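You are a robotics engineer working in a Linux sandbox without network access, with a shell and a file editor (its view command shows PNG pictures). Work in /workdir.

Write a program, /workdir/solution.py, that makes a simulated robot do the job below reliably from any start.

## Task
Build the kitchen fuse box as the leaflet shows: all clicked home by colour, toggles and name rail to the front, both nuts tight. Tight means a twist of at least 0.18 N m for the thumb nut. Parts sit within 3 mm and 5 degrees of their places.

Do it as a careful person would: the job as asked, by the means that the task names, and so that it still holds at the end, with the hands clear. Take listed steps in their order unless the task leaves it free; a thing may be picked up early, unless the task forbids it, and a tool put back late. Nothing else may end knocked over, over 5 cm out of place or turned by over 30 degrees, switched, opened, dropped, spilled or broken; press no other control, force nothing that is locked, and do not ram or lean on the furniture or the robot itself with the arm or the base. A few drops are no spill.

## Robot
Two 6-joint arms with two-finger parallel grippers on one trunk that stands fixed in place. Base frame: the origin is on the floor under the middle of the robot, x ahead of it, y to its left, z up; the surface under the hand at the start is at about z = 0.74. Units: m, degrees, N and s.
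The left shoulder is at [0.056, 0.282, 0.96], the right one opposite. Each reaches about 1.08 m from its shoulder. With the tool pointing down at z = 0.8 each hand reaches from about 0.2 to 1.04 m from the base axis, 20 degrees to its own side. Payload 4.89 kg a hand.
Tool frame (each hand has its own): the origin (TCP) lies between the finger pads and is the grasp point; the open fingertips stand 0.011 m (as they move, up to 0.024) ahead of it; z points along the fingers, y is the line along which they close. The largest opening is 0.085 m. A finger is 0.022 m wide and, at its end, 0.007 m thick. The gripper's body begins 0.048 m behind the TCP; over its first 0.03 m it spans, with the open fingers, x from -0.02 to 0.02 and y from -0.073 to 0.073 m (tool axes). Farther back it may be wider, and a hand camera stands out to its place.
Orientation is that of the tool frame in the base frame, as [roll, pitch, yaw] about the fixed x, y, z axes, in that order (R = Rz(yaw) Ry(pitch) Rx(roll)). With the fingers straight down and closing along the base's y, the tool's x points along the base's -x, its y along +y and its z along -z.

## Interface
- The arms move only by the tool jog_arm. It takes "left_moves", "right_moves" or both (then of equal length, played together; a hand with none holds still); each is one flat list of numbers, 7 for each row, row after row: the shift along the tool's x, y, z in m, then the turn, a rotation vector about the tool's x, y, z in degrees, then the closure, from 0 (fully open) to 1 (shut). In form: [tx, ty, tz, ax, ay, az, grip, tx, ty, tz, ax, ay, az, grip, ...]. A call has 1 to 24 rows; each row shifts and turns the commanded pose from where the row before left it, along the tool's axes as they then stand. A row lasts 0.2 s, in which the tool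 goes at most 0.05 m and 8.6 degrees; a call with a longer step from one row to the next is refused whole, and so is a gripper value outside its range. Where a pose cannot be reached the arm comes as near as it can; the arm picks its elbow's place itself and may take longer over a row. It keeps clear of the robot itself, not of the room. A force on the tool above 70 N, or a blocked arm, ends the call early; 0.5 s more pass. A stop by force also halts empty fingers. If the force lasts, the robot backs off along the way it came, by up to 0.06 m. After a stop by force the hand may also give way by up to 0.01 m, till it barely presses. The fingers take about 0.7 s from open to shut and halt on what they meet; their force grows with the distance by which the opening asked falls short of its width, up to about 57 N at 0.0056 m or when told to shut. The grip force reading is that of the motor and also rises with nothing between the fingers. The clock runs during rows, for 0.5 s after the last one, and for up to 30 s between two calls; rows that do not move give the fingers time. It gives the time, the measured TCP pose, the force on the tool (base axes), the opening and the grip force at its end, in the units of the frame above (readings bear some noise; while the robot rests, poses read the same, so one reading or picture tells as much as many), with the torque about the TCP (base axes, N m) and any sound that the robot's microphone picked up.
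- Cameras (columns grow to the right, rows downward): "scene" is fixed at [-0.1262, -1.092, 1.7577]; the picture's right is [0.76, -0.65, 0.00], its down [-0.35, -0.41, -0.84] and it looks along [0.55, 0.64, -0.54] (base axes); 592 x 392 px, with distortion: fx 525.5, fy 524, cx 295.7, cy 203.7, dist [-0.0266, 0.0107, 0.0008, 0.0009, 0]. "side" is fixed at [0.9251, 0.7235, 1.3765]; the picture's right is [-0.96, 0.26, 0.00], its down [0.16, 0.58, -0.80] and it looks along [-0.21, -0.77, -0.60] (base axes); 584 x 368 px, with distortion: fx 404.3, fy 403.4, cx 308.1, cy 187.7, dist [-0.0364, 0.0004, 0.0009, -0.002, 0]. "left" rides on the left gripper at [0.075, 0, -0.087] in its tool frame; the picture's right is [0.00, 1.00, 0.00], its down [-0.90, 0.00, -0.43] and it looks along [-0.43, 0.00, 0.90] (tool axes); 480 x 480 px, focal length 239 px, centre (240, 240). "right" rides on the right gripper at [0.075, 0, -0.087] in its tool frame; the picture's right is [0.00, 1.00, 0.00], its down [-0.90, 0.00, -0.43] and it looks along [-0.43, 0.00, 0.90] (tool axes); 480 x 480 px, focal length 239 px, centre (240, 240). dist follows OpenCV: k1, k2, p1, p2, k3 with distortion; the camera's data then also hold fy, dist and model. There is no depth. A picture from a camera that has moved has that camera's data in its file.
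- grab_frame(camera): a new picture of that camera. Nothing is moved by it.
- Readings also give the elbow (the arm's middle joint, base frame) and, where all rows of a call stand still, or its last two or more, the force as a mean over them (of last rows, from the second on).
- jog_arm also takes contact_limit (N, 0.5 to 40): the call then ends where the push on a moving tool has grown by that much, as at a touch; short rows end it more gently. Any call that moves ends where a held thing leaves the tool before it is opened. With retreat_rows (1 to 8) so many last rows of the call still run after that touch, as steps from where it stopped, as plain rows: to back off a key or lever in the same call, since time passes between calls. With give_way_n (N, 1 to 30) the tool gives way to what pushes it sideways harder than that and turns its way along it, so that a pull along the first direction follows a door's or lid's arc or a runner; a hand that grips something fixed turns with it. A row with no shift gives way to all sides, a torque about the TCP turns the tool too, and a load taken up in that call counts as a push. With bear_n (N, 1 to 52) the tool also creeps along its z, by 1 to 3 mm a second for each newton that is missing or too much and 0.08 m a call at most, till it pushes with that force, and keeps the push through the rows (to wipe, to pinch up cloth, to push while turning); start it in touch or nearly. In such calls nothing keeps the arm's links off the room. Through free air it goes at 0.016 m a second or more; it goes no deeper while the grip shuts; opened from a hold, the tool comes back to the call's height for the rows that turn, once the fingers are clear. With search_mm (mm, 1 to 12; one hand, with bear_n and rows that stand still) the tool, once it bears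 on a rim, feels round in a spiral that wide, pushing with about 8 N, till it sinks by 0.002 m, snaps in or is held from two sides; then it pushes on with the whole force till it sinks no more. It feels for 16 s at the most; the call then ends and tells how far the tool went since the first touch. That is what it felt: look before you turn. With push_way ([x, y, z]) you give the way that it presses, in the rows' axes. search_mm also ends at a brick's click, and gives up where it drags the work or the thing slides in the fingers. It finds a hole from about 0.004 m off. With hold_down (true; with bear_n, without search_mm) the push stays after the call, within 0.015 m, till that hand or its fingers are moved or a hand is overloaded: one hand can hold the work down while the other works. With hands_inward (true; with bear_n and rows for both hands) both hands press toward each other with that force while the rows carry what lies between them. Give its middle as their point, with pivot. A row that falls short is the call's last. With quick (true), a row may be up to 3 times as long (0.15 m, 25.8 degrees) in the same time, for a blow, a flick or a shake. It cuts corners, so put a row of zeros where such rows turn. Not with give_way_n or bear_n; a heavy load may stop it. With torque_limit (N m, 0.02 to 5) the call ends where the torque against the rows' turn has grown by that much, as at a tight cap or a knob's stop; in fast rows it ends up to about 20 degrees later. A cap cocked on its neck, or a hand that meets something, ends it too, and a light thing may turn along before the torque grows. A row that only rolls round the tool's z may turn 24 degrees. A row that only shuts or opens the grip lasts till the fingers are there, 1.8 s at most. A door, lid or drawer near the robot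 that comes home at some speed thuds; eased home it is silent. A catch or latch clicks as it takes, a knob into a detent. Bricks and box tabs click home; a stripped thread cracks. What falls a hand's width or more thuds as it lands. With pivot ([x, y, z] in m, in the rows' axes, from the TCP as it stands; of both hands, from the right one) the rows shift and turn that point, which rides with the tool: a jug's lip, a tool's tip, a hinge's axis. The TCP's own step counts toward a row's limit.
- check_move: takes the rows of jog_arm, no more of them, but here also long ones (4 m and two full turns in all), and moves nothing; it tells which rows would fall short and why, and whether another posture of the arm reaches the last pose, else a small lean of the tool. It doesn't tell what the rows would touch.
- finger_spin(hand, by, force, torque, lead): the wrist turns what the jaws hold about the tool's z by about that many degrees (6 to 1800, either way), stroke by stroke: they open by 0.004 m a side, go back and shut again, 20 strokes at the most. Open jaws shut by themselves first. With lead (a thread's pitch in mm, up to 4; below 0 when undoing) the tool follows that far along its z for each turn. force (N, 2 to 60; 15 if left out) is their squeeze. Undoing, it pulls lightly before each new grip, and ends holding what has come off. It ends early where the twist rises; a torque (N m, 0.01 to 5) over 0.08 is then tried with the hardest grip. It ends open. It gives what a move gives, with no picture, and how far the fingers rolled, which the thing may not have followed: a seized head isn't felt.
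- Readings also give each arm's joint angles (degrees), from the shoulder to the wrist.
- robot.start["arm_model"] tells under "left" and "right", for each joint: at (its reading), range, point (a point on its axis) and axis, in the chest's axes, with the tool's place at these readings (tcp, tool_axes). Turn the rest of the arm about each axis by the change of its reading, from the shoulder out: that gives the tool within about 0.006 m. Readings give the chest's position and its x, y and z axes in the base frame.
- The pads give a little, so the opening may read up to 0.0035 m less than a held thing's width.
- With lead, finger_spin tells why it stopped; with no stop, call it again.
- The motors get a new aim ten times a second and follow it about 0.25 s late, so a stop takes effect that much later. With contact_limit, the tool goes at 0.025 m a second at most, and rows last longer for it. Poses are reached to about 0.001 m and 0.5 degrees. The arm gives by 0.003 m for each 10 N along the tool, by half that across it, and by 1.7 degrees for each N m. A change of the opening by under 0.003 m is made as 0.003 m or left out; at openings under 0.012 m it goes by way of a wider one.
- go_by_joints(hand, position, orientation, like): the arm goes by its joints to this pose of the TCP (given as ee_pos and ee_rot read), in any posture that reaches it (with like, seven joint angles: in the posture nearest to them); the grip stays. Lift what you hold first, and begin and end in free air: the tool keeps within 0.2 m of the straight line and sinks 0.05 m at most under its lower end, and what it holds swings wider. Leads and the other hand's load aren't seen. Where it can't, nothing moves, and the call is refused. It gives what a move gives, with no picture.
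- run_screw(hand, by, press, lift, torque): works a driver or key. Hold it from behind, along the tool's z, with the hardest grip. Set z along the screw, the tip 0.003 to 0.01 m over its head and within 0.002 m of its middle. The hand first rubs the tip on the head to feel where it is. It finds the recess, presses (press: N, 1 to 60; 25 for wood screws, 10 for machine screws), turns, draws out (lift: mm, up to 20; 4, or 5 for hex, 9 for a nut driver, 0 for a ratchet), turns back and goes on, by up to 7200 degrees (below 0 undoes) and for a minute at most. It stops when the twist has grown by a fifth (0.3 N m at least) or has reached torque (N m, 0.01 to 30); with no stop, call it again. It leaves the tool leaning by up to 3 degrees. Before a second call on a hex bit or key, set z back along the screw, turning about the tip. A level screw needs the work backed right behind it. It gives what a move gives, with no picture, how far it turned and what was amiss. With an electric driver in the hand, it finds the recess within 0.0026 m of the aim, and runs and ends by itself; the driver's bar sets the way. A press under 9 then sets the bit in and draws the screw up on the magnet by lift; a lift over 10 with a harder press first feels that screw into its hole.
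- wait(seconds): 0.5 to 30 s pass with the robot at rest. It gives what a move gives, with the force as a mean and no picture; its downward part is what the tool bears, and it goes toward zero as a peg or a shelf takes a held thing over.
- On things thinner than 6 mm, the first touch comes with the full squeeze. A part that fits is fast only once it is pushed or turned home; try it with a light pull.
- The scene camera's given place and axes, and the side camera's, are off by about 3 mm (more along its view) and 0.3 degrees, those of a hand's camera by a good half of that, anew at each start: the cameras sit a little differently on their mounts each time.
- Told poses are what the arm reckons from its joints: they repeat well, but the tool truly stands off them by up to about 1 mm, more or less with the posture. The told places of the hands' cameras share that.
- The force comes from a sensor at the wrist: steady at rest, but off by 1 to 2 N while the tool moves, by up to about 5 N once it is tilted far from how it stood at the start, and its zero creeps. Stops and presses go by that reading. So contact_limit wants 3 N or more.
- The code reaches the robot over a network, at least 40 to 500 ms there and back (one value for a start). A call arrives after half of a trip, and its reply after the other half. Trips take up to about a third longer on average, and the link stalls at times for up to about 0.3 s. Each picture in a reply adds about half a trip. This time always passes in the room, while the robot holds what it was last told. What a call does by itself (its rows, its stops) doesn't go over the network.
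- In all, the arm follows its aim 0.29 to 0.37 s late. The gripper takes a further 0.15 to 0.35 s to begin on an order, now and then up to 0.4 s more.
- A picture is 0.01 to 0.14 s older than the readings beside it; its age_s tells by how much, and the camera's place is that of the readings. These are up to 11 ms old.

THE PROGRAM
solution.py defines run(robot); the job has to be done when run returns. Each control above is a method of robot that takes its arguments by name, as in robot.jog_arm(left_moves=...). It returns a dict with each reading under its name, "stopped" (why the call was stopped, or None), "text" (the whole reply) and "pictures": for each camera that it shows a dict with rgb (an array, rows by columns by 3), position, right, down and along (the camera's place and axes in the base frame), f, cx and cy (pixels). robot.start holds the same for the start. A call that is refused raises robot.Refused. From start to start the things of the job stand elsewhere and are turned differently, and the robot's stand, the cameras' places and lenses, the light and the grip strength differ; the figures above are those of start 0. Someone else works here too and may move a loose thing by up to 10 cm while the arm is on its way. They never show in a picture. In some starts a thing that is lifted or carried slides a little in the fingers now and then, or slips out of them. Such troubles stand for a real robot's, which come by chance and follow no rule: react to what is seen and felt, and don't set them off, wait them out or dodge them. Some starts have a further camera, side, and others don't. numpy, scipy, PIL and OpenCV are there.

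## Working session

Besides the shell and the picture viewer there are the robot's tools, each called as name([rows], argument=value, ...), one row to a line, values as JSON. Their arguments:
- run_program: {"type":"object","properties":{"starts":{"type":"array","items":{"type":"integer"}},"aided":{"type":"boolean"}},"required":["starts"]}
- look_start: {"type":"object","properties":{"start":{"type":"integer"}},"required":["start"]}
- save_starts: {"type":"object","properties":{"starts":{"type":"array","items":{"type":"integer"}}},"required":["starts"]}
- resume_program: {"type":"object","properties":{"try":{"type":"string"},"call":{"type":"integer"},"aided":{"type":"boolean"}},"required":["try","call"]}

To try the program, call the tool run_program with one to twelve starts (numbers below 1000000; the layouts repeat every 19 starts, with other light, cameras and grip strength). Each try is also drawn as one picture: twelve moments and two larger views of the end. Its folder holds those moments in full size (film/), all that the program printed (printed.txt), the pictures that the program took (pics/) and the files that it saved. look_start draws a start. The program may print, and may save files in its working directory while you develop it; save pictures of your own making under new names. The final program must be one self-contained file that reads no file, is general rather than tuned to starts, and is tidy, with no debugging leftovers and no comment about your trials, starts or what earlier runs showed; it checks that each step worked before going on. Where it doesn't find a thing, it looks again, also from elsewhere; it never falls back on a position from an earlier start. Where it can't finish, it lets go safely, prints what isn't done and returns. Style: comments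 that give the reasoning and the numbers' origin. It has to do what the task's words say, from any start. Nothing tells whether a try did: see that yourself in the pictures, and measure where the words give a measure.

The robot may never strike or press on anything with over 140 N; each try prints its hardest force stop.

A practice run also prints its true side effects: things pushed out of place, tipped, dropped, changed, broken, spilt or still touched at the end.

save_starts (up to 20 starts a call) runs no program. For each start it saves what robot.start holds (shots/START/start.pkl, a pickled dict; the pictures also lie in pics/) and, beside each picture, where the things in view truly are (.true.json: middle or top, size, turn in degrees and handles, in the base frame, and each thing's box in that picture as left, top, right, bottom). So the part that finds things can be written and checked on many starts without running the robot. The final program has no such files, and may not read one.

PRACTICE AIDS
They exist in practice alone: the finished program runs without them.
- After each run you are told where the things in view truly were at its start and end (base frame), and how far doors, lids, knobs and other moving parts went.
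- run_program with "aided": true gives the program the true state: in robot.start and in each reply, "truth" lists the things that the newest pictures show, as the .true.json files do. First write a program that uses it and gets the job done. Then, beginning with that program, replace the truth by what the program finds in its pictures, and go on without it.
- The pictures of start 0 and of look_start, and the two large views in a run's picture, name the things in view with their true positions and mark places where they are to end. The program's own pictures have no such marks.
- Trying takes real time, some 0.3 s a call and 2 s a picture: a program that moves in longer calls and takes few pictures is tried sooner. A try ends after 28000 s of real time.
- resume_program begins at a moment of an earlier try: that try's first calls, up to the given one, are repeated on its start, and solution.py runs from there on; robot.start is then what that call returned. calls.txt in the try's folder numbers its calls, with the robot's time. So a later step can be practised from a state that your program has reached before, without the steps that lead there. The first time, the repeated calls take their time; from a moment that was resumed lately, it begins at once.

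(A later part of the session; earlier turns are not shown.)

```bash
cd /workdir; cat src/h_job.py
```

```text
# ---------------------------------------------------------------------------------------------------- the job

PARK = np.array((430, -620, 1090))  # for the right hand: beside the table, out of the other arm's way
SET_DOWN = [(x, -225, TABLE) for x in (0, -150, 150)]  # the bare table in front of the board, in the box's frame
# Where to look for parts, in the box's frame: the first three views cover the board, the rest also the table.
LOOKOUTS = [(250, 15), (0, 50), (-250, 25), (-270, -90), (0, -130), (250, -130), (200, 130), (-130, 150), (200, -270), (-200, -270)]
SIGHTS = [-Z] + [unit((x, y, -2.4)) for x, y in ((1, 0.9), (1, -0.9), (-1, 0))]  # the ways to look at a fallen part
TIGHT = 0.27  # N m: half as much again as the task asks for


class Job:
    def __init__(self, robot):
        self.robot, self.world = robot, World()
        self.arms = [Arm(robot, side) for side in ("left", "right")]
        self.arm = self.arms[0]  # the one at work; the other is parked
        self.done = 0  # how many of the steps
        self.touched = None  # the part that the present try has come close to

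    # ------------------------------------------------------------ getting about and looking

    def travel(self, goal, opening=None):
        self.arm.travel(goal, self.world.obstacles(self.arm.load), self.world.site, opening)

    def fly(self, goal):
        """Takes the empty hand to a pose, all the way above any part that may lie unseen."""
        arm = self.arm
        above = raised(arm.side, arm.tool, arm.points(), MAT + TALLEST + 18)
        if above is not None and apart(above, arm.tool)[0] > 3:
            arm.line(above, step=30)
        arm.travel(goal, self.world.obstacles(unknown=True), self.world.site, OPEN)

    def park(self):
        self.fly(pose(PARK * mirror(self.arm.side), DOWN))

    def use(self, arm):
        if arm is not self.arm:
            self.park()
            self.arm = arm

    def picture(self, shot=None):
        """A picture of the working hand's camera. Its first clear one with open fingers tells where that sits."""
        arm = self.arm
        shot = shot or self.robot.grab_frame(camera=arm.side)["pictures"][arm.side]
        if arm.mount is CAMERA and arm.opening > OPEN - 1:
            arm.mount = find_mount(shot)
        picture = Picture(shot, arm.mount, arm.opening)
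        arm.locate(picture.tool)
        note(self, picture)  #D
        return picture

    def look_at(self, target, distance, way=-Z):
        """A picture of a point from about that far and along about that way; None if no hand can get there."""
        obstacles = self.world.obstacles(unknown=True)
        views = [(*view_of(arm, obstacles, np.array(target, float), distance, way), arm) for arm in self.arms]
        _, tool, arm = min(views, key=lambda view: view[0] + (0 if view[2] is self.arm else 90))
        if tool is None:
            return None
        self.use(arm)
        self.fly(tool)
        return self.picture()

    def find_box(self):
        world = self.world
        targets = [(740, 0), (880, 0), (560, 0), (700, 220), (700, -220)]
        for x, y in targets if world.site is None else [world.box.frame[:2, 3]] + targets:
            picture = self.look_at((x, y, MAT), 480 if world.site is None else 380)
            if picture is not None:
                world.find_box(picture)
            if world.box.score:
                if world.site is None:
                    world.site = world.box.frame
                return
        raise GiveUp("the box cannot be found")

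    def inspect(self, place):
        """Looks at a place from several sides, for parts that have fallen or been knocked over there."""
        pictures = [picture for picture in (self.look_at((*place, MAT + 20), 270, way) for way in SIGHTS) if picture is not None]
        log('  inspect', apply(inverse(self.world.site), (*place, MAT))[:2], len(pictures))  #D
        if pictures:
            self.world.review(pictures[0])
            self.world.search_closely(pictures, np.array(place))

    def find_parts(self, kind):
        """Looks from one place after another for all that is missing, and most closely for the kind needed next."""
        world = self.world
        lookouts = apply(world.site, [(x, y, 0) for x, y in LOOKOUTS])
        if not self.done and not world.parts:
            for target in lookouts[:3]:
                picture = self.look_at(target, 320)
                if picture is not None:
                    world.search(picture, world.parts, usual=True)
        for target in [*lookouts[3:], *lookouts[:3]]:
            for _ in range(3):
                if world.leads:
                    self.inspect(world.leads.pop(0))
            picture = self.look_at(target, 270) if world.missing() else None
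            if picture is not None:
                world.review(picture)
                world.search(picture, world.parts)
        for lost in world.missing():
            for place in world.likely_places(lost)[:2] + list(lookouts[:, :2]) * (lost is kind and not world.at_hand(kind)):
                if world.missing()[lost]:
                    self.inspect(place)
        world.leads, world.glimpses = [], []

    # ------------------------------------------------------------ moving a part

    def free_spots(self, part):
        others = [other.frame[:2, 3] for other in self.world.parts if other is not part]
        return [spot for spot in apply(self.world.site, SET_DOWN) if all(np.linalg.norm(spot[:2] - other) > 120 for other in others)]

    def plan(self, kind, place, unrest):
        """The next move for a step: straight to the place if a grasp allows it, else to a better start."""
        world = self.world

        def cheapest(parts, targets, box=None, skew=(0, 0)):
            moves = [best_move(self.arms, self.arm, part, targets(part), world.obstacles(part), box, unrest, skew) for part in parts]
            return min((move for move in moves if move), key=lambda move: move.cost, default=None)

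        def home(part):
            return [(world.box.frame @ place @ twin, 0) for twin in kind.twins if twin[2, 2] > 0]

        def set_down(part, count=None):
            """Poses on the bare table, each with the cost of the moves that it leaves to be made."""
            rests, targets = part.kind.rests[part.kind is BUSBAR:][:count], []  # the busbar stands upright only in its rest
            for spot in self.free_spots(part):
                turns = [pose(spot, turn(yaw * Z)) for yaw in range(0, 360, 30)]
                for rest in rests:
                    frames = [frame @ rest for frame in turns]
                    ahead = np.zeros(len(frames)) if rest is rests[0] else np.minimum(
                        grasps_of(part.kind).righting_costs(frames, [frame @ rests[0] for frame in turns]), 260 - 60 * rest[2, 2])
                    targets += zip(frames, ahead + 0.04 * np.linalg.norm(spot - part.frame[:3, 3]))
            return targets

        def choices():
            wanted = world.at_hand(kind)
            yield cheapest(wanted, home, world.box.frame)
            yield cheapest(wanted, lambda part: set_down(part, 1))
            yield cheapest(wanted, set_down)
            for skew in SKEWS:
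                yield cheapest(wanted, set_down, skew=skew)
            # Last of all, a neighbour is taken away that hems the part in or, if it is not to be seen, may lie on it.
            gaps = {other: separation(wanted[0], other) if wanted else 100 * (not other.pictures) for other in world.parts if other not in wanted}
            for other in sorted(gaps, key=gaps.get):
                if gaps[other] < 100 and other.kind is not NUT:
                    yield cheapest([other], set_down)

        # A part that has fallen on to the box is in the way of the others.
        strays = [part for part in world.parts if part.kind is not kind and separation(part, world.box) < 3]
        move = cheapest(strays, set_down) or next((move for move in choices() if move), None)
        if move is None:
            raise GiveUp(("no hand can get at the %s" if world.at_hand(kind) else "the %s cannot be found") % kind.name)
        log(' plan', move.part.kind.name, move.arm.side, 'seat' if move.seats else 'put', move.facts, 'lean %.0f %.0f' % (lean_of(move.part.frame @ move.grasp), lean_of(move.target @ move.grasp)), 'w', move.width, move.opening, move.release, 'tip', apply(move.grasp, reach_of_tips(move.width) * Z))  #D
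        return move

    def feel_way(self, goal, what):
        """Goes straight to a pose, slowly and ready to stop at a touch. One stop may be the sensor's noise."""
        for _ in range(2):
            if not self.arm.line(goal, contact_limit=6) or apart(self.arm.tool, goal)[0] < 3:
                return
            log('   touch', apart(self.arm.tool, goal)[0], self.arm.force)  #D
        raise Trouble("something is in the way " + what)

    def pick(self, move):
        self.use(move.arm)
        arm, world, part, planned = self.arm, self.world, move.part, move.part.frame
        self.travel(backed(planned @ move.approach, STANDOFF), move.opening)
        picture = self.picture()
        world.review(picture, part)
        if world.leads or part.score < SURE:
            world.search(picture, [part])
        distance, angle = apart(planned, part.frame)
        if world.leads or part not in world.parts or distance > 6 or angle > 7:
            raise Changed("things round the %s are not as they were seen" % part.kind.name)
        goal, self.touched = part.frame @ move.approach, part
        if distance > 1.5 or angle > 2:
            arm.line(backed(goal, STANDOFF - 15))
        self.feel_way(goal, "of the fingers")
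        arm.set_opening(0)
        log('   shut', arm.opening, arm.force)  #D
        if not move.width - 3.8 < arm.opening < move.width + 2.5:
            raise Trouble("the fingers have missed the %s" % part.kind.name)
        # Shutting has centred the part between the pads and set it square to them.
        hold = inverse(arm.tool) @ part.frame
        hold = turned(hold, np.degrees(np.cross(hold[:3, :3] @ move.grasp[:3, 1], Y)), 15 * Z)
        arm.load, arm.width, part.pictures = part, move.width, []
        arm.hold = shifted(hold, -apply(hold, move.grasp[:3, 3])[1] * Y)
        lifted = shifted(arm.tool, HOVER * Z)
        if arm.line(lifted, contact_limit=9) and arm.line(lifted, contact_limit=9):  # the first stop may be its weight
            arm.load = None
            raise Trouble("the %s cannot be lifted" % part.kind.name)

    def check_hold(self, picture):
        """Corrects the load's pose in the fingers. Returns whether it has slid."""
        arm, part = self.arm, self.arm.load
        score, _, frame = fit_held(picture, part.kind, part.frame, self.world.scene(part))
        distance, angle = apart(part.frame, frame)
        if score < 0.2:
            raise Trouble("the %s does not sit in the fingers as it did" % part.kind.name)
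        arm.hold, part.frame = inverse(arm.tool) @ frame, frame
        return distance > 2.5 or angle > 4

    def let_go(self, opening):
        self.arm.load = None
        self.arm.set_opening(opening)
        self.arm.line(backed(self.arm.tool, RETREAT), step=16)

    def lower(self, goal):
        """Lowers the load toward a pose till it stands. A touch that comes early, as after a slide, has to come twice."""
        arm = self.arm
        for _ in range(4):
            height = arm.tool[2, 3]
            if not arm.line(shifted(goal, -7 * Z), contact_limit=4) or not goal[2, 3] + 3 < arm.tool[2, 3] < height - 1.5:
                return

    def put(self, target, opening):
        """Sets the load down on the table."""
        arm, part = self.arm, self.arm.load
        self.travel(shifted(target, HOVER * Z) @ inverse(arm.hold))
        self.lower(target @ inverse(arm.hold))
        log('   put', (part.frame - target)[:3, 3], arm.force)  #D
        self.let_go(opening)
        part.frame = pose((*part.frame[:2, 3], target[2, 3]), target[:3, :3])

    def press(self, forces, unloaded):
        """Pushes straight down, harder step by step till a click is heard, and takes the push off again.

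        The arm gives by 0.53 mm a newton along the tool; across it, 0.2 mm a newton keep side forces small.
        """
        arm, start, ordered = self.arm, self.arm.tool, np.zeros(3)
        for force in forces:
            if arm.clicked():
                break
            lack, along = force * Z - (arm.force - unloaded), arm.tool[:3, 2]
            step = -0.2 * lack - 0.33 * along * (along @ lack)
            if arm.shift(step):
                raise Trouble("the push was stopped")
            ordered += step
            log('   press', force, arm.force - unloaded, (arm.tool - start)[:3, 3], arm.heard)  #D
        arm.shift((arm.tool - start)[:3, 3] - ordered, step=9)

    def seat(self, move, place):
        """Brings the load into its place, with a look at both of them before each stretch of the way."""
        arm, world, part, kind = self.arm, self.world, move.part, move.part.kind
        spot = min((place @ twin for twin in kind.twins), key=lambda spot: apart(world.box.frame @ spot, move.target)[1])

        def tool_at(offset):
            return world.box.frame @ shifted(spot, offset) @ inverse(arm.hold)

        def gap():
            return (inverse(world.box.frame) @ part.frame)[2, 3] - spot[2, 3]

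        def aim(offset):
            picture = self.picture()
            world.follow_box(picture)
            if self.check_hold(picture):
                joints = joints_for(arm.side, tool_at(0))
                if not in_range(joints, 0.5) or room_at(world.obstacles(part), *posture(arm.side, joints), hand_points(round(arm.opening))) < 0.5:
                    raise Changed("the %s has slid too far in the fingers" % kind.name)
            for _ in range(2):
                if np.linalg.norm((tool_at(offset) - arm.tool)[:3, 3] * (1, 1, 0.2)) > 0.45:
                    self.feel_way(tool_at(offset), "of the " + kind.name)

        hover = kind.entry[-1]
        self.travel(tool_at(kind.entry[0]))
        aim(kind.entry[0])
        for offset in kind.entry[1:]:
            self.feel_way(tool_at(offset), "of the " + kind.name)
        for nudge in ((0, 0, 0), (0, 0, 0), (1, 1, 0), (-1, -1, 0)):
            aim(hover + nudge)
            arm.rest()
            unloaded, arm.heard = arm.force, ""
            arm.line(tool_at(np.add(nudge, -4 * Z)), contact_limit=4)
            log('   contact', (inverse(world.box.frame) @ part.frame - spot)[:3, 3], arm.force - unloaded)  #D
            if gap() > kind.caught:
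                why = arm.rest(bear_n=9, search_mm=3, push_way=(-arm.tool[2, :3]).tolist())
                log('   searched', (inverse(world.box.frame) @ part.frame - spot)[:3, 3], why)  #D
            if gap() < kind.caught and self.make_fast(kind, gap, unloaded):
                break
            if arm.line(tool_at(hover), contact_limit=12):
                arm.load = None
                raise Trouble("the %s is jammed" % kind.name)
        else:
            raise Trouble("the %s does not go into its place" % kind.name)
        if kind is NUT:
            self.screw_down(place)
        self.let_go(move.release)
        self.picture()  #D
        world.build_in(part, self.check_cover(part, place) if kind is COVER else place)

    def make_fast(self, kind, gap, unloaded):
        """Pushes a part home that is caught in its place. Returns whether that has worked."""
        arm = self.arm
        if kind is NUT:
            return True
        if kind is COVER:  # it has no catch and only has to sit on the plate
            self.press((6, 12), unloaded)
            return gap() < 2.5
        self.press((14, 26, 37, 47, 56, 58), unloaded)  # the task gives 5 to 45 N for such fits
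        # Unheard, it counts as home only if it withstands a light pull.
        return arm.clicked() or (gap() < 1.5 and bool(arm.shift(6 * Z, contact_limit=3.5)) and gap() < 2)

    def check_cover(self, part, place):
        """The cover's true pose on the box, as its holes leave it some play."""
        world = self.world
        score, _, part.frame = fitted([self.picture()], COVER, part.frame, world.scene(part), (2, 2, 2, 1, 1, 1), 5)
        found = inverse(world.box.frame) @ part.frame
        log('   cover %.2f' % score, (found - place)[:3, 3], turn_of(found))  #D
        distance, angle = apart(found, place)
        if score < 0.3 or distance > 4.5 or angle > 3:
            raise Trouble("the cover does not sit right")
        return shifted(place, (found - place)[:3, 3] * (1, 1, 0))

    def screw_down(self, place):
        arm, nut = self.arm, self.arm.load
        sense = np.sign(joints_for(arm.side, arm.tool @ pose(rotation=turn(Z)))[5] - joints_for(arm.side, arm.tool)[5])
        axis, final = apply(nut.frame, NUT.centre), (self.world.box.frame @ place)[2, 3]
        height, arm.load = axis[2] - 7 - final, None
        loose = 1 - 36 / OPEN
        arm.set_opening(36)
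        upright = turned(arm.tool, np.degrees(np.cross(arm.tool[:3, 2], -Z)), axis)
        arm.line(pose((*axis[:2], final + height + 7 + reach_of_tips(27)), upright[:3, :3]))
        log('   nut', height, arm.tool[:3, 3] - axis, arm.torque)  #D
        turned_by = 0
        for stroke in range(14):
            back = -166 - sense * joints_for(arm.side, arm.tool)[5]
            count = int(abs(back) / 23.9) + 1
            arm.send([[0, 0, 0, 0, 0, 0, loose]] + [[0, 0, 0, 0, 0, back / count, loose]] * count + [[0, 0, 0, 0, 0, 0, loose], [0, 0, 0, 0, 0, 0, 1], [0, 0, 0.92, 0, 0, 0, 1]])
            arm.closure = 1
            log('   regrip', arm.opening, arm.force, arm.torque, arm.tool[:3, 3] - axis)  #D
            before = joints_for(arm.side, arm.tool)[5]
            rate = 23.7 if turned_by < (min(height, 7.9) - 2.2) * 360 else 5
            if rate == 5 and place[0, 3] > 0:
                for i in range(3):
                    r = self.robot.finger_spin(hand=arm.side, by=900, force=30, torque=TIGHT, lead=1.0); arm.read(r)
                    log('   spin', r['text'].splitlines()[-2:], r['stopped'], [l for l in r['text'].splitlines() if 'roll' in l or 'heard' in l], arm.tool[:3, 3] - axis)
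                    self.picture()
                    if r['stopped']: break
                arm.set_opening(36); j = sense * joints_for(arm.side, arm.tool)[5]
                if j > 100: arm.send([[0, 0, 0, 0, 0, -20, loose]] * 5)
                arm.set_opening(0); stopped = True
            else:
                stopped = arm.send([[0, 0, 0, 0, 0, rate, 1]] * int(332 / rate), torque_limit=0.08)
            turned_by += sense * (joints_for(arm.side, arm.tool)[5] - before)
            log('   stroke', turned_by, stopped, arm.force, arm.torque, arm.tool[:3, 3] - axis, arm.heard)  #D
            self.picture()  #D
            if stopped:
                for i in range(25):
                    arm.send([[0, 0, 0, 0, 0, 1.5, 1]])
                    log('   tighten', joints_for(arm.side, arm.tool)[5], arm.torque.round(3).tolist(), arm.heard)  #D
                    if arm.torque[2] > 0.4 or abs(joints_for(arm.side, arm.tool)[5]) > 172:
                        break
                if arm.torque[2] > 0.3:
                    return
        raise Trouble("the nut does not get tight")

    # ------------------------------------------------------------ the steps

    def set_aside(self, rotation):
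        """Puts the load down on the bare table, turned as it was meant to be."""
        arm, part = self.arm, self.arm.load
        corners, centre = part.kind.bulk.corners @ rotation.T, rotation @ part.kind.centre
        targets = [pose(spot - (*centre[:2], corners[:, 2].min()), rotation) for spot in self.free_spots(part)]
        target = next((target for target in targets if reachable(arm.side, target @ inverse(arm.hold), 0.5)), None)
        if target is None:
            raise GiveUp("there is no place to put the %s down" % part.kind.name)
        self.put(target, arm.width + 8)

    def recover(self, move):
        """Leaves the hand empty and clear of things after a try that has failed. What it has touched is looked for anew."""
        arm, world = self.arm, self.world
        for _ in range(3):
            try:
                if arm.load is not None:
                    self.set_aside(move.target[:3, :3])
                elif arm.opening > 3 and self.touched is not None:
                    self.let_go(min(OPEN, arm.opening + 8 * (arm.closure == 1)))
                break
            except Trouble as trouble:
                log('TROUBLE again', trouble)  #D
        if arm.load is not None:
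            raise GiveUp("the %s cannot be put down" % arm.load.kind.name)
        if self.touched in world.parts:
            world.lose(self.touched)

    def fit_in(self, kind, place):
        """One of the leaflet's steps. The unrest grows with each plan that has failed."""
        world, unrest = self.world, 0
        for attempt in range(20):
            move = self.touched = None
            try:
                if not world.box.score:
                    self.find_box()
                if world.leads or not world.at_hand(kind):
                    self.find_parts(kind)
                move = self.plan(kind, place, unrest)
                self.pick(move)
                if move.seats:
                    return self.seat(move, place)
                self.put(move.target, move.release)
                unrest += 6 * (attempt > 1)
            except Trouble as trouble:
                print("Trying again:", trouble)
                log('TROUBLE', trouble)  #D
                unrest += 0 if isinstance(trouble, Changed) else 6
                self.recover(move)
        raise GiveUp("the %s could not be fitted" % kind.name)

    def build(self):
        for self.arm in self.arms:
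            self.picture(self.robot.start["pictures"][self.arm.side])
            if self.arm is self.arms[0]:
                self.park()
        for kind, place in STEPS:
            log('STEP', kind.name)  #D
            self.fit_in(kind, pose(place))
            self.done += 1

    def withdraw(self):
        """Gets the hand clear; what it still holds is first lowered till it stands on something."""
        arm = self.arm
        if arm.load is not None:
            with contextlib.suppress(Trouble):
                self.lower(shifted(arm.tool, (MAT + TABLE - apply(arm.load.frame, arm.load.kind.bulk.corners)[:, 2].min()) * Z))
            self.let_go(min(OPEN, arm.width + 8))
        self.park()


def run(robot):
    job = Job(robot)
    try:
        job.build()
        print("The fuse box is built.")
    except (GiveUp, Trouble, robot.Refused) as reason:
        print("Not done: %s. Still to fit: %s." % (reason, ", ".join(kind.name for kind, _ in STEPS[job.done:])))
    with contextlib.suppress(Trouble, robot.Refused):
        job.withdraw()
```

```bash
cd /workdir; cat src/a_geom.py src/b_parts.py src/c_arm.py
```

```text
import collections
import contextlib
import dataclasses
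import functools
import itertools

import cv2
import numpy as np
from scipy import sparse
from scipy.sparse.csgraph import dijkstra
from scipy.spatial import ConvexHull
from scipy.spatial.transform import Rotation

# Lengths are mm and angles degrees throughout; only the robot's own calls are in m. A pose is a 4 x 4 matrix.
X, Y, Z = np.eye(3)


# ---------------------------------------------------------------------------------------------------- poses

def turn(vector):
    """The rotation matrix of a rotation vector in degrees."""
    return cv2.Rodrigues(np.radians(np.asarray(vector, float)))[0]


def turn_of(rotation):
    """The rotation vector, in degrees, of a rotation matrix."""
    return np.degrees(Rotation.from_matrix(rotation[:3, :3]).as_rotvec())


def pose(place=(0, 0, 0), rotation=None):
    result = np.eye(4)
    result[:3, 3] = place
    if rotation is not None:
        result[:3, :3] = rotation
    return result


def inverse(frame):
    return pose(-frame[:3, :3].T @ frame[:3, 3], frame[:3, :3].T)


def apply(frame, points):
    return np.asarray(points, float) @ frame[:3, :3].T + frame[:3, 3]


def shifted(frame, by):
    return pose(frame[:3, 3] + by, frame[:3, :3])


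def turned(frame, vector, about):
    """The frame turned by a rotation vector (world axes) about a point."""
    rotation = turn(vector)
    return pose(about + rotation @ (frame[:3, 3] - about), rotation @ frame[:3, :3])


def apart(a, b):
    """The distance and the angle between two poses."""
    cosine = (np.trace(a[:3, :3].T @ b[:3, :3]) - 1) / 2
    return np.linalg.norm(a[:3, 3] - b[:3, 3]), np.degrees(np.arccos(np.clip(cosine, -1, 1)))


def unit(vector):
    return np.asarray(vector, float) / (np.linalg.norm(vector, axis=-1, keepdims=True) + 1e-12)


# ---------------------------------------------------------------------------------------------------- shapes

def box(xs, ys, zs, colour):
    return np.array(list(itertools.product(xs, ys, zs)), float), colour


def prism(xs, outline, colour):
    """A convex outline in y and z, drawn out along x."""
    return np.array([(x, y, z) for x in xs for y, z in outline], float), colour


def cylinder(x, y, radius, zs, colour, sides=20):
    angles = (np.arange(sides) + 0.5) * 2 * np.pi / sides
    return np.array([(x + radius * np.cos(a), y + radius * np.sin(a), z) for z in zs for a in angles]), colour


def both(span):
    """A span and its mirror image."""
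    return [tuple(span), (-span[1], -span[0])]


class Shape:
    """A rigid thing as a union of coloured convex solids, with what ray casting and edge fitting need of it."""

    def __init__(self, solids, spacing=3.0):
        planes, self.first, edges = [], [], []
        self.first_corner = np.cumsum([0] + [len(corners) for corners, _ in solids[:-1]])
        for (corners, _), offset in zip(solids, self.first_corner):
            hull = ConvexHull(corners)
            self.first.append(sum(map(len, planes)))
            planes.append(hull.equations[np.unique(hull.equations.round(4) + 0.0, axis=0, return_index=True)[1]])
            for i, (triangle, neighbours) in enumerate(zip(hull.simplices, hull.neighbors)):
                for k, j in enumerate(neighbours):
                    if i < j and hull.equations[i, :3] @ hull.equations[j, :3] < 0.9999:
                        edges.append(np.delete(triangle, k) + offset)
        self.solid_of = np.repeat(np.arange(len(solids)), [len(p) for p in planes])
        self.normals, self.offsets = np.vstack(planes)[:, :3], np.vstack(planes)[:, 3]
        self.colours = np.array([COLOURS[colour] for _, colour in solids], float)
        self.names = np.array([colour for _, colour in solids])
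        self.corners = np.vstack([corners for corners, _ in solids])
        self.low, self.high = self.corners.min(0), self.corners.max(0)
        self.middle, self.radius = (self.low + self.high) / 2, np.linalg.norm(self.high - self.low) / 2
        # Points along the edges, without those that lie buried in another solid or come twice.
        ends, shares = [], []
        for a, b in edges:
            count = int(np.linalg.norm(self.corners[b] - self.corners[a]) / spacing + 0.4)
            ends += [(a, b)] * count
            shares += list((np.arange(count) + 0.5) / max(count, 1))
        ends, shares = np.array(ends), np.array(shares)[:, None]
        points = self.corners[ends[:, 0]] * (1 - shares) + self.corners[ends[:, 1]] * shares
        keep = np.unique(points.round(1) + 0.0, axis=0, return_index=True)[1]
        keep = np.sort(keep[self.distance(points[keep]) > -0.05])
        self.ends, self.shares, self.edge_points = ends[keep], shares[keep], points[keep]
        self.edge_ways = unit(self.corners[self.ends[:, 1]] - self.corners[self.ends[:, 0]])

    def distance(self, points):
        """How far the points are outside (never overrated); below zero inside."""
        return np.maximum.reduceat(points @ self.normals.T + self.offsets, self.first, axis=1).min(1)

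    def cast(self, origin, ways):
        """For rays from one origin: how far each goes to its first hit (inf for none) and which face that is."""
        slope = ways @ self.normals.T
        slope[np.abs(slope) < 1e-9] = 1e-9
        reach = -(self.normals @ origin + self.offsets) / slope
        entries = np.where(slope < 0, reach, -np.inf)
        enter = np.maximum.reduceat(entries, self.first, axis=1)
        leave = np.minimum.reduceat(np.where(slope > 0, reach, np.inf), self.first, axis=1)
        enter[(enter > leave) | (enter < 0)] = np.inf
        solid = enter.argmin(1)
        return enter.min(1), np.where(self.solid_of == solid[:, None], entries, -np.inf).argmax(1)


# ---------------------------------------------------------------------------------------------------- the kit
# All sizes were measured by fitting these solids to close pictures taken from many sides. The box's frame has its
# origin on the mat under the middle of the base, x along the rail (to the right, seen from the front), y to the
# back and z up. Each part's frame has the same axes when the part is home, and its origin under the part's middle.

# What the cameras show for each material in middling light, on a face that looks up.
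COLOURS = dict(white=(198, 200, 202), plate=(180, 184, 187), wall=(186, 188, 188), cover=(195, 196, 192),
               wood=(142, 127, 104), steel=(148, 154, 160), dark=(94, 98, 104), black=(50, 51, 53), mat=(64, 92, 76),
               table=(150, 160, 155), blue=(60, 103, 178), green=(64, 126, 72), yellow=(218, 179, 49),
               red=(164, 67, 64), grey=(119, 124, 132), orange=(205, 116, 56), brass=(135, 115, 62), screw=(66, 64, 64))
ROW = ["yellow", "blue", "blue", "grey", "grey", "red"]  # the breakers after the leakage switch, as on the leaflet
PITCH = 18  # of the breakers on the rail
PLATE = 25.5  # the top of the base's plate, on which bars, breakers and cover sit
TABLE = -10.7  # the table's top
MAT = 740 - TABLE  # the top of the wiring board in the robot's frame, from the table's height as the task gives it
STUD_X, STUD_TOP, COVER_TOP = 100, 98.5, PLATE + 61


def base_solids():
    solids = [box((-130, 130), (-90, 90), (0, 17), "wood"), box((-117.6, 117.6), (-77.6, 77.6), (17, PLATE), "plate"),
              box((-73, 73), (-17.5, 17.5), (PLATE, 32.2), "steel")]
    print_depth = (PLATE - 1, PLATE + 0.1)
    for side, colour in ((-1, "blue"), (1, "green")):
        solids += [box((side * 73, side * 79.7), (-21.8, 21.8), (PLATE, 45.3), "dark"),
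                   cylinder(side * STUD_X, 0, 8, (PLATE, 83), "plate", 12),
                   cylinder(side * STUD_X, 0, 3, (83, STUD_TOP), "steel", 8),
                   box((side * 30, side * 60), (55, 63), print_depth, colour)]
        # A bar's holder: two U-shaped walls, 3 thick and 6 high.
        solids += [box(np.add(xs, side * 45), (48.5, 69.5), (PLATE, 31.4), "wall") for xs in both((35.5, 38.5))]
        solids += [box(np.add(xs, side * 45), np.add(ys, 59), (PLATE, 31.4), "wall")
                   for xs in both((12.2, 35.5)) for ys in both((7.5, 10.5))]
    solids.append(box((-71.7, -36.7), (-71.4, -60.6), print_depth, "white"))
    for i, colour in enumerate(ROW):
        solids.append(box(np.add((-35.7, -18.7), i * PITCH), (-71.4, -60.6), print_depth, colour))
    return solids


def device_solids(half, colour):
    """A breaker or the leakage switch: two feet, a body with the busbar's slot in front, a nose, toggle and screws."""
    xs, nose = (-half, half), half - 0.5
    solids = [box((1 - half, half - 1), ys, (0, 6.5), "white") for ys in both((18.1, 41.1))]
    solids += [box(xs, ys, (32, 43.8), "white") for ys in ((-41.1, -34.8), (-31.3, -22.5), (22.5, 41.1))]
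    solids += [cylinder(x, 32, 3.2, (43, 44), "black", 8) for x in ((0,) if half < 10 else (-9, 9))]
    return solids + [box(xs, (-41.1, 41.1), (6.5, 32), "white"), box((-nose, nose), (-22.5, 22.5), (32, 65.8), colour),
                     box((3 - nose, nose - 3), (-15.5, -8.5), (65.8, 72), "black")]


def cover_solids():
    """A lid with a window, two square holes and the name rail, on four walls."""
    lid = (58, 61)
    solids = [box((-118, 118), ys, lid, "cover") for ys in both((23.7, 78))]
    solids += [box(xs, ys, lid, "cover") for xs in both((73, 118)) for ys in both((4.2, 23.7))]
    solids += [box(xs, (-4.2, 4.2), lid, "cover") for xs in both((73, 95.7)) + both((104.1, 118))]
    solids += [box(xs, (-78, 78), (0, lid[0]), "cover") for xs in both((115.5, 118))]
    solids += [box((-115.5, 115.5), ys, (0, lid[0]), "cover") for ys in both((75.5, 78))]
    return solids + [box((-73, 73), (-51.8, -36), (61, 72.8), "dark"),
                     box((-71, 71), (-49.5, -38.3), (72, 72.9), "white")]


class Kind:
    """A kind of part.

    shape: its looks. plain: the same without details too small to show their colour. bulk: its outer form, for
    collisions. centre: its centre of mass, roughly. zones: where it can be pinched, as (axis of the pinch, low corner,
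    high corner); it is put home by the first. twins: the turns that leave it looking and working the same. entry: the
    way into its place, as offsets from there. caught: from this height over its place on, its sides are guided.
    """

    def __init__(self, name, solids, bulk, centre, zones, twins=(), entry=(), caught=0):
        self.name, self.solids, self.centre, self.zones = name, solids, np.array(centre, float), zones
        self.entry, self.caught = np.array(entry, float), caught
        self.shape = Shape(solids)
        self.plain = Shape([solid for solid in solids if solid[1] != "screw"])
        self.bulk = Shape(bulk or solids, spacing=7)
        self.twins = [np.eye(4)] + [turned(np.eye(4), vector, self.shape.middle) for vector in twins]
        self.round = name == "thumb nut"
        self.rests = self.find_rests()

    def standing(self, down):
        """The pose in which one of its directions points down, its centre is over the origin and its foot at z = 0."""
        axis = np.cross(down, -Z)
        frame = pose(rotation=turn(180 * Y if down[2] > 0.999999 else unit(axis) * np.degrees(np.arctan2(np.linalg.norm(axis), -down[2]))))
        return shifted(frame, (*-apply(frame, self.centre)[:2], -apply(frame, self.bulk.corners)[:, 2].min()))

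    def among(self, down, frames, angle):
        """Whether, its twins considered, a direction is that near to the one which points down in any of the poses."""
        return any(-frame[2, :3] @ twin[:3, :3] @ down > np.cos(np.radians(angle)) for twin in self.twins for frame in frames)

    def find_rests(self):
        """The poses in which it can lie on a level top: upright first, then the steadiest."""
        hull, rests = ConvexHull(self.bulk.corners), []
        for down in hull.equations[np.unique(hull.equations.round(4) + 0.0, axis=0, return_index=True)[1], :3]:
            rest, upright = self.standing(down), down[2] < -0.999999
            corners = apply(rest, self.bulk.corners)
            footing = -ConvexHull(corners[corners[:, 2] < 0.01, :2]).equations[:, 2].max()
            tipping = np.degrees(np.arctan2(footing, apply(rest, self.centre)[2]))
            if (tipping > 9 or upright) and not self.among(down, [other for _, other in rests], 1):
                rests.append((1000 if upright else tipping, rest))
        return [rest for _, rest in sorted(rests, key=lambda item: -item[0])]

    def stances(self):
        """Its rests, then the ways in which it may lean on something: a golden spiral of directions, 14 degrees apart."""
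        stances = list(self.rests)
        for i, z in enumerate(np.linspace(-0.995, 0.995, 210)):
            down = turn(137.5 * i * Z) @ (np.sqrt(1 - z * z), 0, z)
            if not self.among(down, stances, 9):
                stances.append(self.standing(down))
        return stances


def device(name, half, colour):
    xs = (-half, half)
    bulk = [box(xs, (-41, 41), (0, 44), "white"), box(xs, (-22.5, 22.5), (44, 66), colour),
            box((3.2 - half, half - 3.2), (-15.4, -8.6), (66, 72.5), "black")]
    zones = [(1, (-half, -22.5, 44), (half, 22.5, 66)), (0, (-half, -30, 8), (half, 41, 44)),
             (0, (-half, -22.5, 25), (half, 22.5, 66)), (2, (-half, 23, 0), (half, 41, 44)),
             (2, (-half, -41, 0), (half, -23, 44))]
    # It comes from the front, over the rail's end stops and 4 mm off its left neighbour, and only then closes that gap.
    return Kind(name, device_solids(half, colour), bulk, (0, 0, 30), zones, entry=[(4, -98, 25), (4, 0, 25), (0, 0, 23)], caught=4.5)


def bar(name, colour):
    """A holder with rounded edges, which make it look a little smaller, under a brass strip with seven screws."""
    solids = [box((-34.7, 34.7), (-6.8, 6.8), (0.2, 17.8), colour), box((-31.9, 31.9), (-3.9, 3.9), (17.8, 22), "brass")]
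    solids += [box((x - 2.1, x + 2.1), (-2.1, 2.1), (21.9, 22.1), "screw") for x in 8.6 * np.arange(-3, 4)]
    bulk = [box((-35, 35), (-7, 7), (0, 18), colour), box((-32, 32), (-4, 4), (18, 22), "brass")]
    zones = [(1, (-35, -7, 0), (35, 7, 18)), (0, (-35, -7, 0), (35, 7, 18)), (2, (-32, -4, 0), (32, 4, 22))]
    return Kind(name, solids, bulk, (0, 0, 10.5), zones, [180 * Z], entry=[(0, 0, 32), (0, 0, 13)], caught=4)


SWITCH = device("earth leakage switch", 17.5, "white")
BREAKERS = {colour: device(colour + " breaker", 8.5, colour) for colour in dict.fromkeys(ROW)}
NEUTRAL_BAR, EARTH_BAR = bar("neutral bar", "blue"), bar("earth bar", "green")
BUSBAR = Kind("busbar", [box((-71.3, 71.3), (-13, 13), (8, 11.8), "orange"), box((-71.3, 71.3), (-13, -6.1), (11.8, 21), "orange"),
                         box((-68, 68), (8.1, 9.9), (0, 8), "brass")], None, (0, -2, 11),
              [(1, (-71, -13, 12), (71, -6, 21)), (1, (-71, -13, 8), (71, 13, 12)), (2, (-71, -13, 8), (71, -6, 21))],
              entry=[(0, -14, 30), (0, 0, 15)], caught=6)
BUSBAR.rests[0] = pose(12.5 * Z)  # upright, it hangs by its flange in a slotted rest
COVER = Kind("cover", cover_solids(), None, (0, -2, 42), [(1, (-73, -52, 61), (73, -36, 73))],
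             entry=[(0, 0, 92), (0, 0, 23)], caught=6)
# A nut is turned by its upper half, so that the fingers pass over the breakers beside it.
NUT = Kind("thumb nut", [cylinder(0, 0, 13.5, (0, 14), "black", 24)], [cylinder(0, 0, 13.6, (0, 14), "black", 12)],
           (0, 0, 7), [(1, (-6, -13.5, 6.5), (6, 13.5, 14)), (1, (-6, -13.5, 0), (6, 13.5, 14))],
           [180 * Y, *np.outer(range(30, 360, 30), Z)], entry=[(0, 0, 27), (0, 0, 18)], caught=10.5)
BASE = Kind("base", base_solids(), None, (0, 0, 15), [])

# The leaflet's steps in their order, each with the part's place in the box's frame.
STEPS = [(NEUTRAL_BAR, (-45, 59, PLATE)), (EARTH_BAR, (45, 59, PLATE)), (SWITCH, (-54, 0, PLATE)),
         *[(BREAKERS[colour], (-27 + i * PITCH, 0, PLATE)) for i, colour in enumerate(ROW)],
         (BUSBAR, (0, -42, PLATE + 36)), (COVER, (0, 0, PLATE)),
         (NUT, (-STUD_X, 0, COVER_TOP)), (NUT, (STUD_X, 0, COVER_TOP))]

# The workplace, in the box's frame: table, wiring board with the busbar's slotted rest, and the bench to the right.
FURNITURE = [box((-410, 410), (-390, 700), (-50, TABLE), "table"), box((-399.5, 399.5), (-140, 199.5), (TABLE, 0), "mat"),
             box((-390, -240), (-83, -71.3), (0, 20.7), "wood"), box((-390, -240), (-68.7, -62), (0, 20.7), "wood")]
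BENCH = [box((428, 1200), (-138, 700), (124, 160), "steel"), box((440, 1200), (-120, 700), (-700, 124), "wall"),
         box((520, 1200), (-100, 700), (160, 215), "wall")]
# The leaflet leans back by 30 degrees; this wedge holds all of the space behind the board where it may stand.
LEAFLET = [prism((-270, 270), [(214, TABLE), (372, 262), (560, 262), (560, TABLE)], "cover")]
WORKPLACE = Shape(FURNITURE + BENCH, spacing=40)


# ---------------------------------------------------------------------------------------------------- the arms
# Link lengths are those of robot.start["arm_model"]. The left arm is the mirror image of the right one.

SHOULDER = np.array([60.0, -420.0, 960.0])
UPPER_ARM, FOREARM, SIDE_STEP, WRIST_LINK, TOOL_LENGTH = 425.0, 392.0, 134.0, 100.0, 242.1
# The joints' ranges, narrowed to keep the arm off the other one (first joint) and the hand off the forearm (fifth),
# and a reserve for corrections. The elbow's is large because near full stretch a millimetre takes several degrees.
JOINT_LOW, JOINT_HIGH = np.array([-100, -60, 4, -60, 15, -174]), np.array([62, 108, 160, 250, 143, 174])
RESERVE = np.array([2, 2, 9, 3, 3, 4])
OPEN = 85.0
DOWN = turn(180 * Y)  # fingers down, camera toward the robot
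# The camera in the tool's frame; its axes are the picture's right, the picture's down and the way it looks.
CAMERA = pose((75, 0, -87), Rotation.from_matrix([[0, -0.9023, -0.4311], [1, 0, 0], [0, -0.4311, 0.9023]]).as_matrix())


def mirror(side):
    return np.array([1.0, 1.0 if side == "right" else -1.0, 1.0])


def dot(a, b):
    return np.einsum("...i,...i", a, b)


def joints_for(side, tools):
    """The joint angles for one or many tool poses, elbow up. Where the arm is too short, they are those at full stretch."""
    x, z, place = (tools[..., :3, k] * mirror(side) for k in (0, 2, 3))
    wrist = place - TOOL_LENGTH * z - SHOULDER
    swing = np.arctan2(wrist[..., 1], wrist[..., 0]) - np.arcsin(SIDE_STEP / np.maximum(np.hypot(wrist[..., 0], wrist[..., 1]), SIDE_STEP))
    outward = np.stack([np.cos(swing), np.sin(swing), 0 * swing], -1)
    across = np.cross(Z, outward)
    link = unit(np.cross(z, across))
    far, high = dot(wrist - WRIST_LINK * link, outward), (wrist - WRIST_LINK * link)[..., 2]
    elbow = np.arccos(np.clip((far ** 2 + high ** 2 - UPPER_ARM ** 2 - FOREARM ** 2) / (2 * UPPER_ARM * FOREARM), -1, 1))
    lift = np.arctan2(far, high) - np.arctan2(FOREARM * np.sin(elbow), UPPER_ARM + FOREARM * np.cos(elbow))
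    nod = lift + elbow + np.arctan2(link[..., 2], dot(link, outward))
    roll = np.arctan2(dot(np.cross(x, link), z), -dot(link, x))
    return np.degrees(np.stack([swing, lift, elbow, nod, np.arccos(np.clip(dot(z, across), -1, 1)), roll], -1))


def in_range(joints, reserves=1.0):
    return ((joints >= JOINT_LOW + reserves * RESERVE) & (joints <= JOINT_HIGH - reserves * RESERVE)).all(-1)


def reachable(side, tools, reserves=1.0):
    """Whether the joints are in range for tool poses, and the wrist is clear of the trunk."""
    return in_range(joints_for(side, tools), reserves) & (tools[..., 0, 3] - TOOL_LENGTH * tools[..., 0, 2] > 270 + 30 * min(reserves, 1))


def posture(side, joints):
    """For joint angles: the tool's pose, and balls (centre, radius) that cover the arm's links."""
    swing, lift, elbow, nod, lean, roll = np.radians(joints)
    outward = np.array([np.cos(swing), np.sin(swing), 0])
    across = np.array([-outward[1], outward[0], 0])
    knee = SHOULDER + UPPER_ARM * (np.sin(lift) * outward + np.cos(lift) * Z)
    first = knee + FOREARM * (np.sin(lift + elbow) * outward + np.cos(lift + elbow) * Z)
    rise = nod - lift - elbow
    link = np.cos(rise) * outward + np.sin(rise) * Z
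    z = np.cos(lean) * across + np.sin(lean) * (np.sin(rise) * outward - np.cos(rise) * Z)
    x = -np.cos(roll) * link - np.sin(roll) * np.cross(z, link)
    second = first + SIDE_STEP * across + WRIST_LINK * link
    rods = [(SHOULDER + 138 * across, knee + 138 * across, 62, 7), (knee, knee + 138 * across, 62, 3),
            (knee + 7 * across, first + 7 * across, 41, 16), (first - 5 * across, first + 127 * across, 42, 8),
            (second - 112 * link, second + 10 * link, 42, 8), (second - 20 * z, second + 70 * z, 42, 6)]
    balls = np.vstack([np.c_[np.linspace(a, b, count) * mirror(side), np.full(count, r)] for a, b, r, count in rods])
    x, z = x * mirror(side), z * mirror(side)
    return pose((second + TOOL_LENGTH * z * mirror(side)) * mirror(side), np.stack([x, np.cross(z, x), z], 1)), balls


def reach_of_tips(opening):
    """How far the fingertips stand ahead of the TCP: they swing on links 57.5 long, from 11 when open to 24."""
    return np.sqrt(57.5 ** 2 - (opening / 2 - 5.5) ** 2) - 33


def hand_solids(opening):
    """The hand in the tool's frame, as measured in pictures of it; the fingers come first."""
    tip, inner = reach_of_tips(opening), opening / 2
    fingers, links = [], []
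    for s in (-1, 1):
        fingers += [box((-11, 11), (s * inner, s * (inner + 7.2)), (tip - 37.5, tip), "black"),
                    prism((-8, 8), [(s * (inner + y), tip - z) for y, z in ((7, 7), (11.5, 11), (13, 38), (7, 38))], "black")]
        knuckle, outer = np.array([inner + 7.7, tip - 47]), np.array([inner + 25.7, tip - 53.5])
        for half, rod in ((19.5, [knuckle, (13.2, -80)]), (13, [knuckle, outer, (inner + 22, -92), (30, -88)])):
            outline = [(s * (y + dy), z + dz) for y, z in rod for dy, dz in ((7.5, 3), (3, 7.5), (-3, 7.5), (-7.5, 3), (0, -7))]
            links.append(prism((-half, half), outline, "black"))
    return fingers + links + [
        box((-20, 20), (-26, 26), (-90, -48), "black"), cylinder(0, 0, 40.5, (-175, -84), "black", 12),
        box((-57, -34), (-19, 19), (-126, -84), "black"), box((-47, -38), (-7, 7), (-175, -150), "black")]


CAMERA_BODY = [(np.array([(x, y, z) for y in (-17, 17) for x, z in ((62, -93), (88, -79), (100, -106), (74, -123))], float), "black"),
               box((36, 74), (-8, 8), (-134, -106), "black")]


def skin(solids, spacing):
    """Points about that far apart all over the outside of some solids, their corners included."""
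    corners, cloud = np.vstack([corners for corners, _ in solids]), []
    for points, _ in solids:
        for a, b, c in points[ConvexHull(points).simplices]:
            count = int(max(np.linalg.norm([b - a, c - b, a - c], axis=1)) / spacing * 2) + 1
            u, v = np.nonzero(np.add.outer(np.arange(count + 1), np.arange(count + 1)) <= count)
            cloud.append(a + np.outer(u / count, b - a) + np.outer(v / count, c - a))
    cloud = np.vstack([corners] + cloud)
    keep = np.unique(np.round(cloud / spacing), axis=0, return_index=True)[1]
    cloud = np.unique(np.vstack([corners, cloud[keep]]).round(2), axis=0)
    return cloud[Shape(solids, spacing=50).distance(cloud) > -0.1]


@functools.lru_cache(maxsize=None)
def hand_points(opening):
    """Points all over the hand, closest together on the fingers, for collision tests. The opening is in whole mm."""
    solids = hand_solids(opening)
    return np.vstack([skin(solids[:4], 6), skin(solids[4:] + CAMERA_BODY, 17)])


class Obstacles:
    """Convex solids in the robot's frame, for asking how near points come to any of them."""

    def __init__(self, placed):
        self.planes, low, high = [], [], []
        for shape, frame in placed:
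            normals = shape.normals @ frame[:3, :3].T
            self.planes += np.split(np.c_[normals, shape.offsets - normals @ frame[:3, 3]], shape.first[1:])
            corners = apply(frame, shape.corners)
            low.append(np.minimum.reduceat(corners, shape.first_corner))
            high.append(np.maximum.reduceat(corners, shape.first_corner))
        self.low, self.high = np.vstack(low), np.vstack(high)

    def clearance(self, points, radii=0.0, enough=25.0):
        """The least distance of points (or balls) from the solids, or enough if it is more than that."""
        reach = enough + np.reshape(radii, (-1, 1))
        near = np.flatnonzero(((self.low < (points + reach).max(0)) & (self.high > (points - reach).min(0))).all(1))
        if not len(near):
            return enough
        planes = np.vstack([self.planes[i] for i in near])
        first = np.cumsum([0] + [len(self.planes[i]) for i in near[:-1]])
        distances = np.maximum.reduceat(planes[:, :3] @ points.T + planes[:, 3:], first)
        return min(enough, (distances.min(0) - radii).min())

    def tops(self, grid, margin):
        """For a grid of x and y: the height of the highest solid there, each solid grown by a margin."""
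        tops = np.full(grid.shape[:2], -1e3)
        for planes, low, high in zip(self.planes, self.low, self.high):
            within = ((grid >= low[:2] - margin) & (grid <= high[:2] + margin)).all(-1)
            lack, upward = margin - grid[within] @ planes[:, :2].T - planes[:, 3], planes[:, 2] > 0.01
            top = np.minimum((lack[:, upward] / planes[upward, 2]).min(1), high[2] + margin)
            tops[within] = np.where((np.outer(top, planes[:, 2]) <= lack + 0.01).all(1), np.maximum(tops[within], top), tops[within])
        return tops
```

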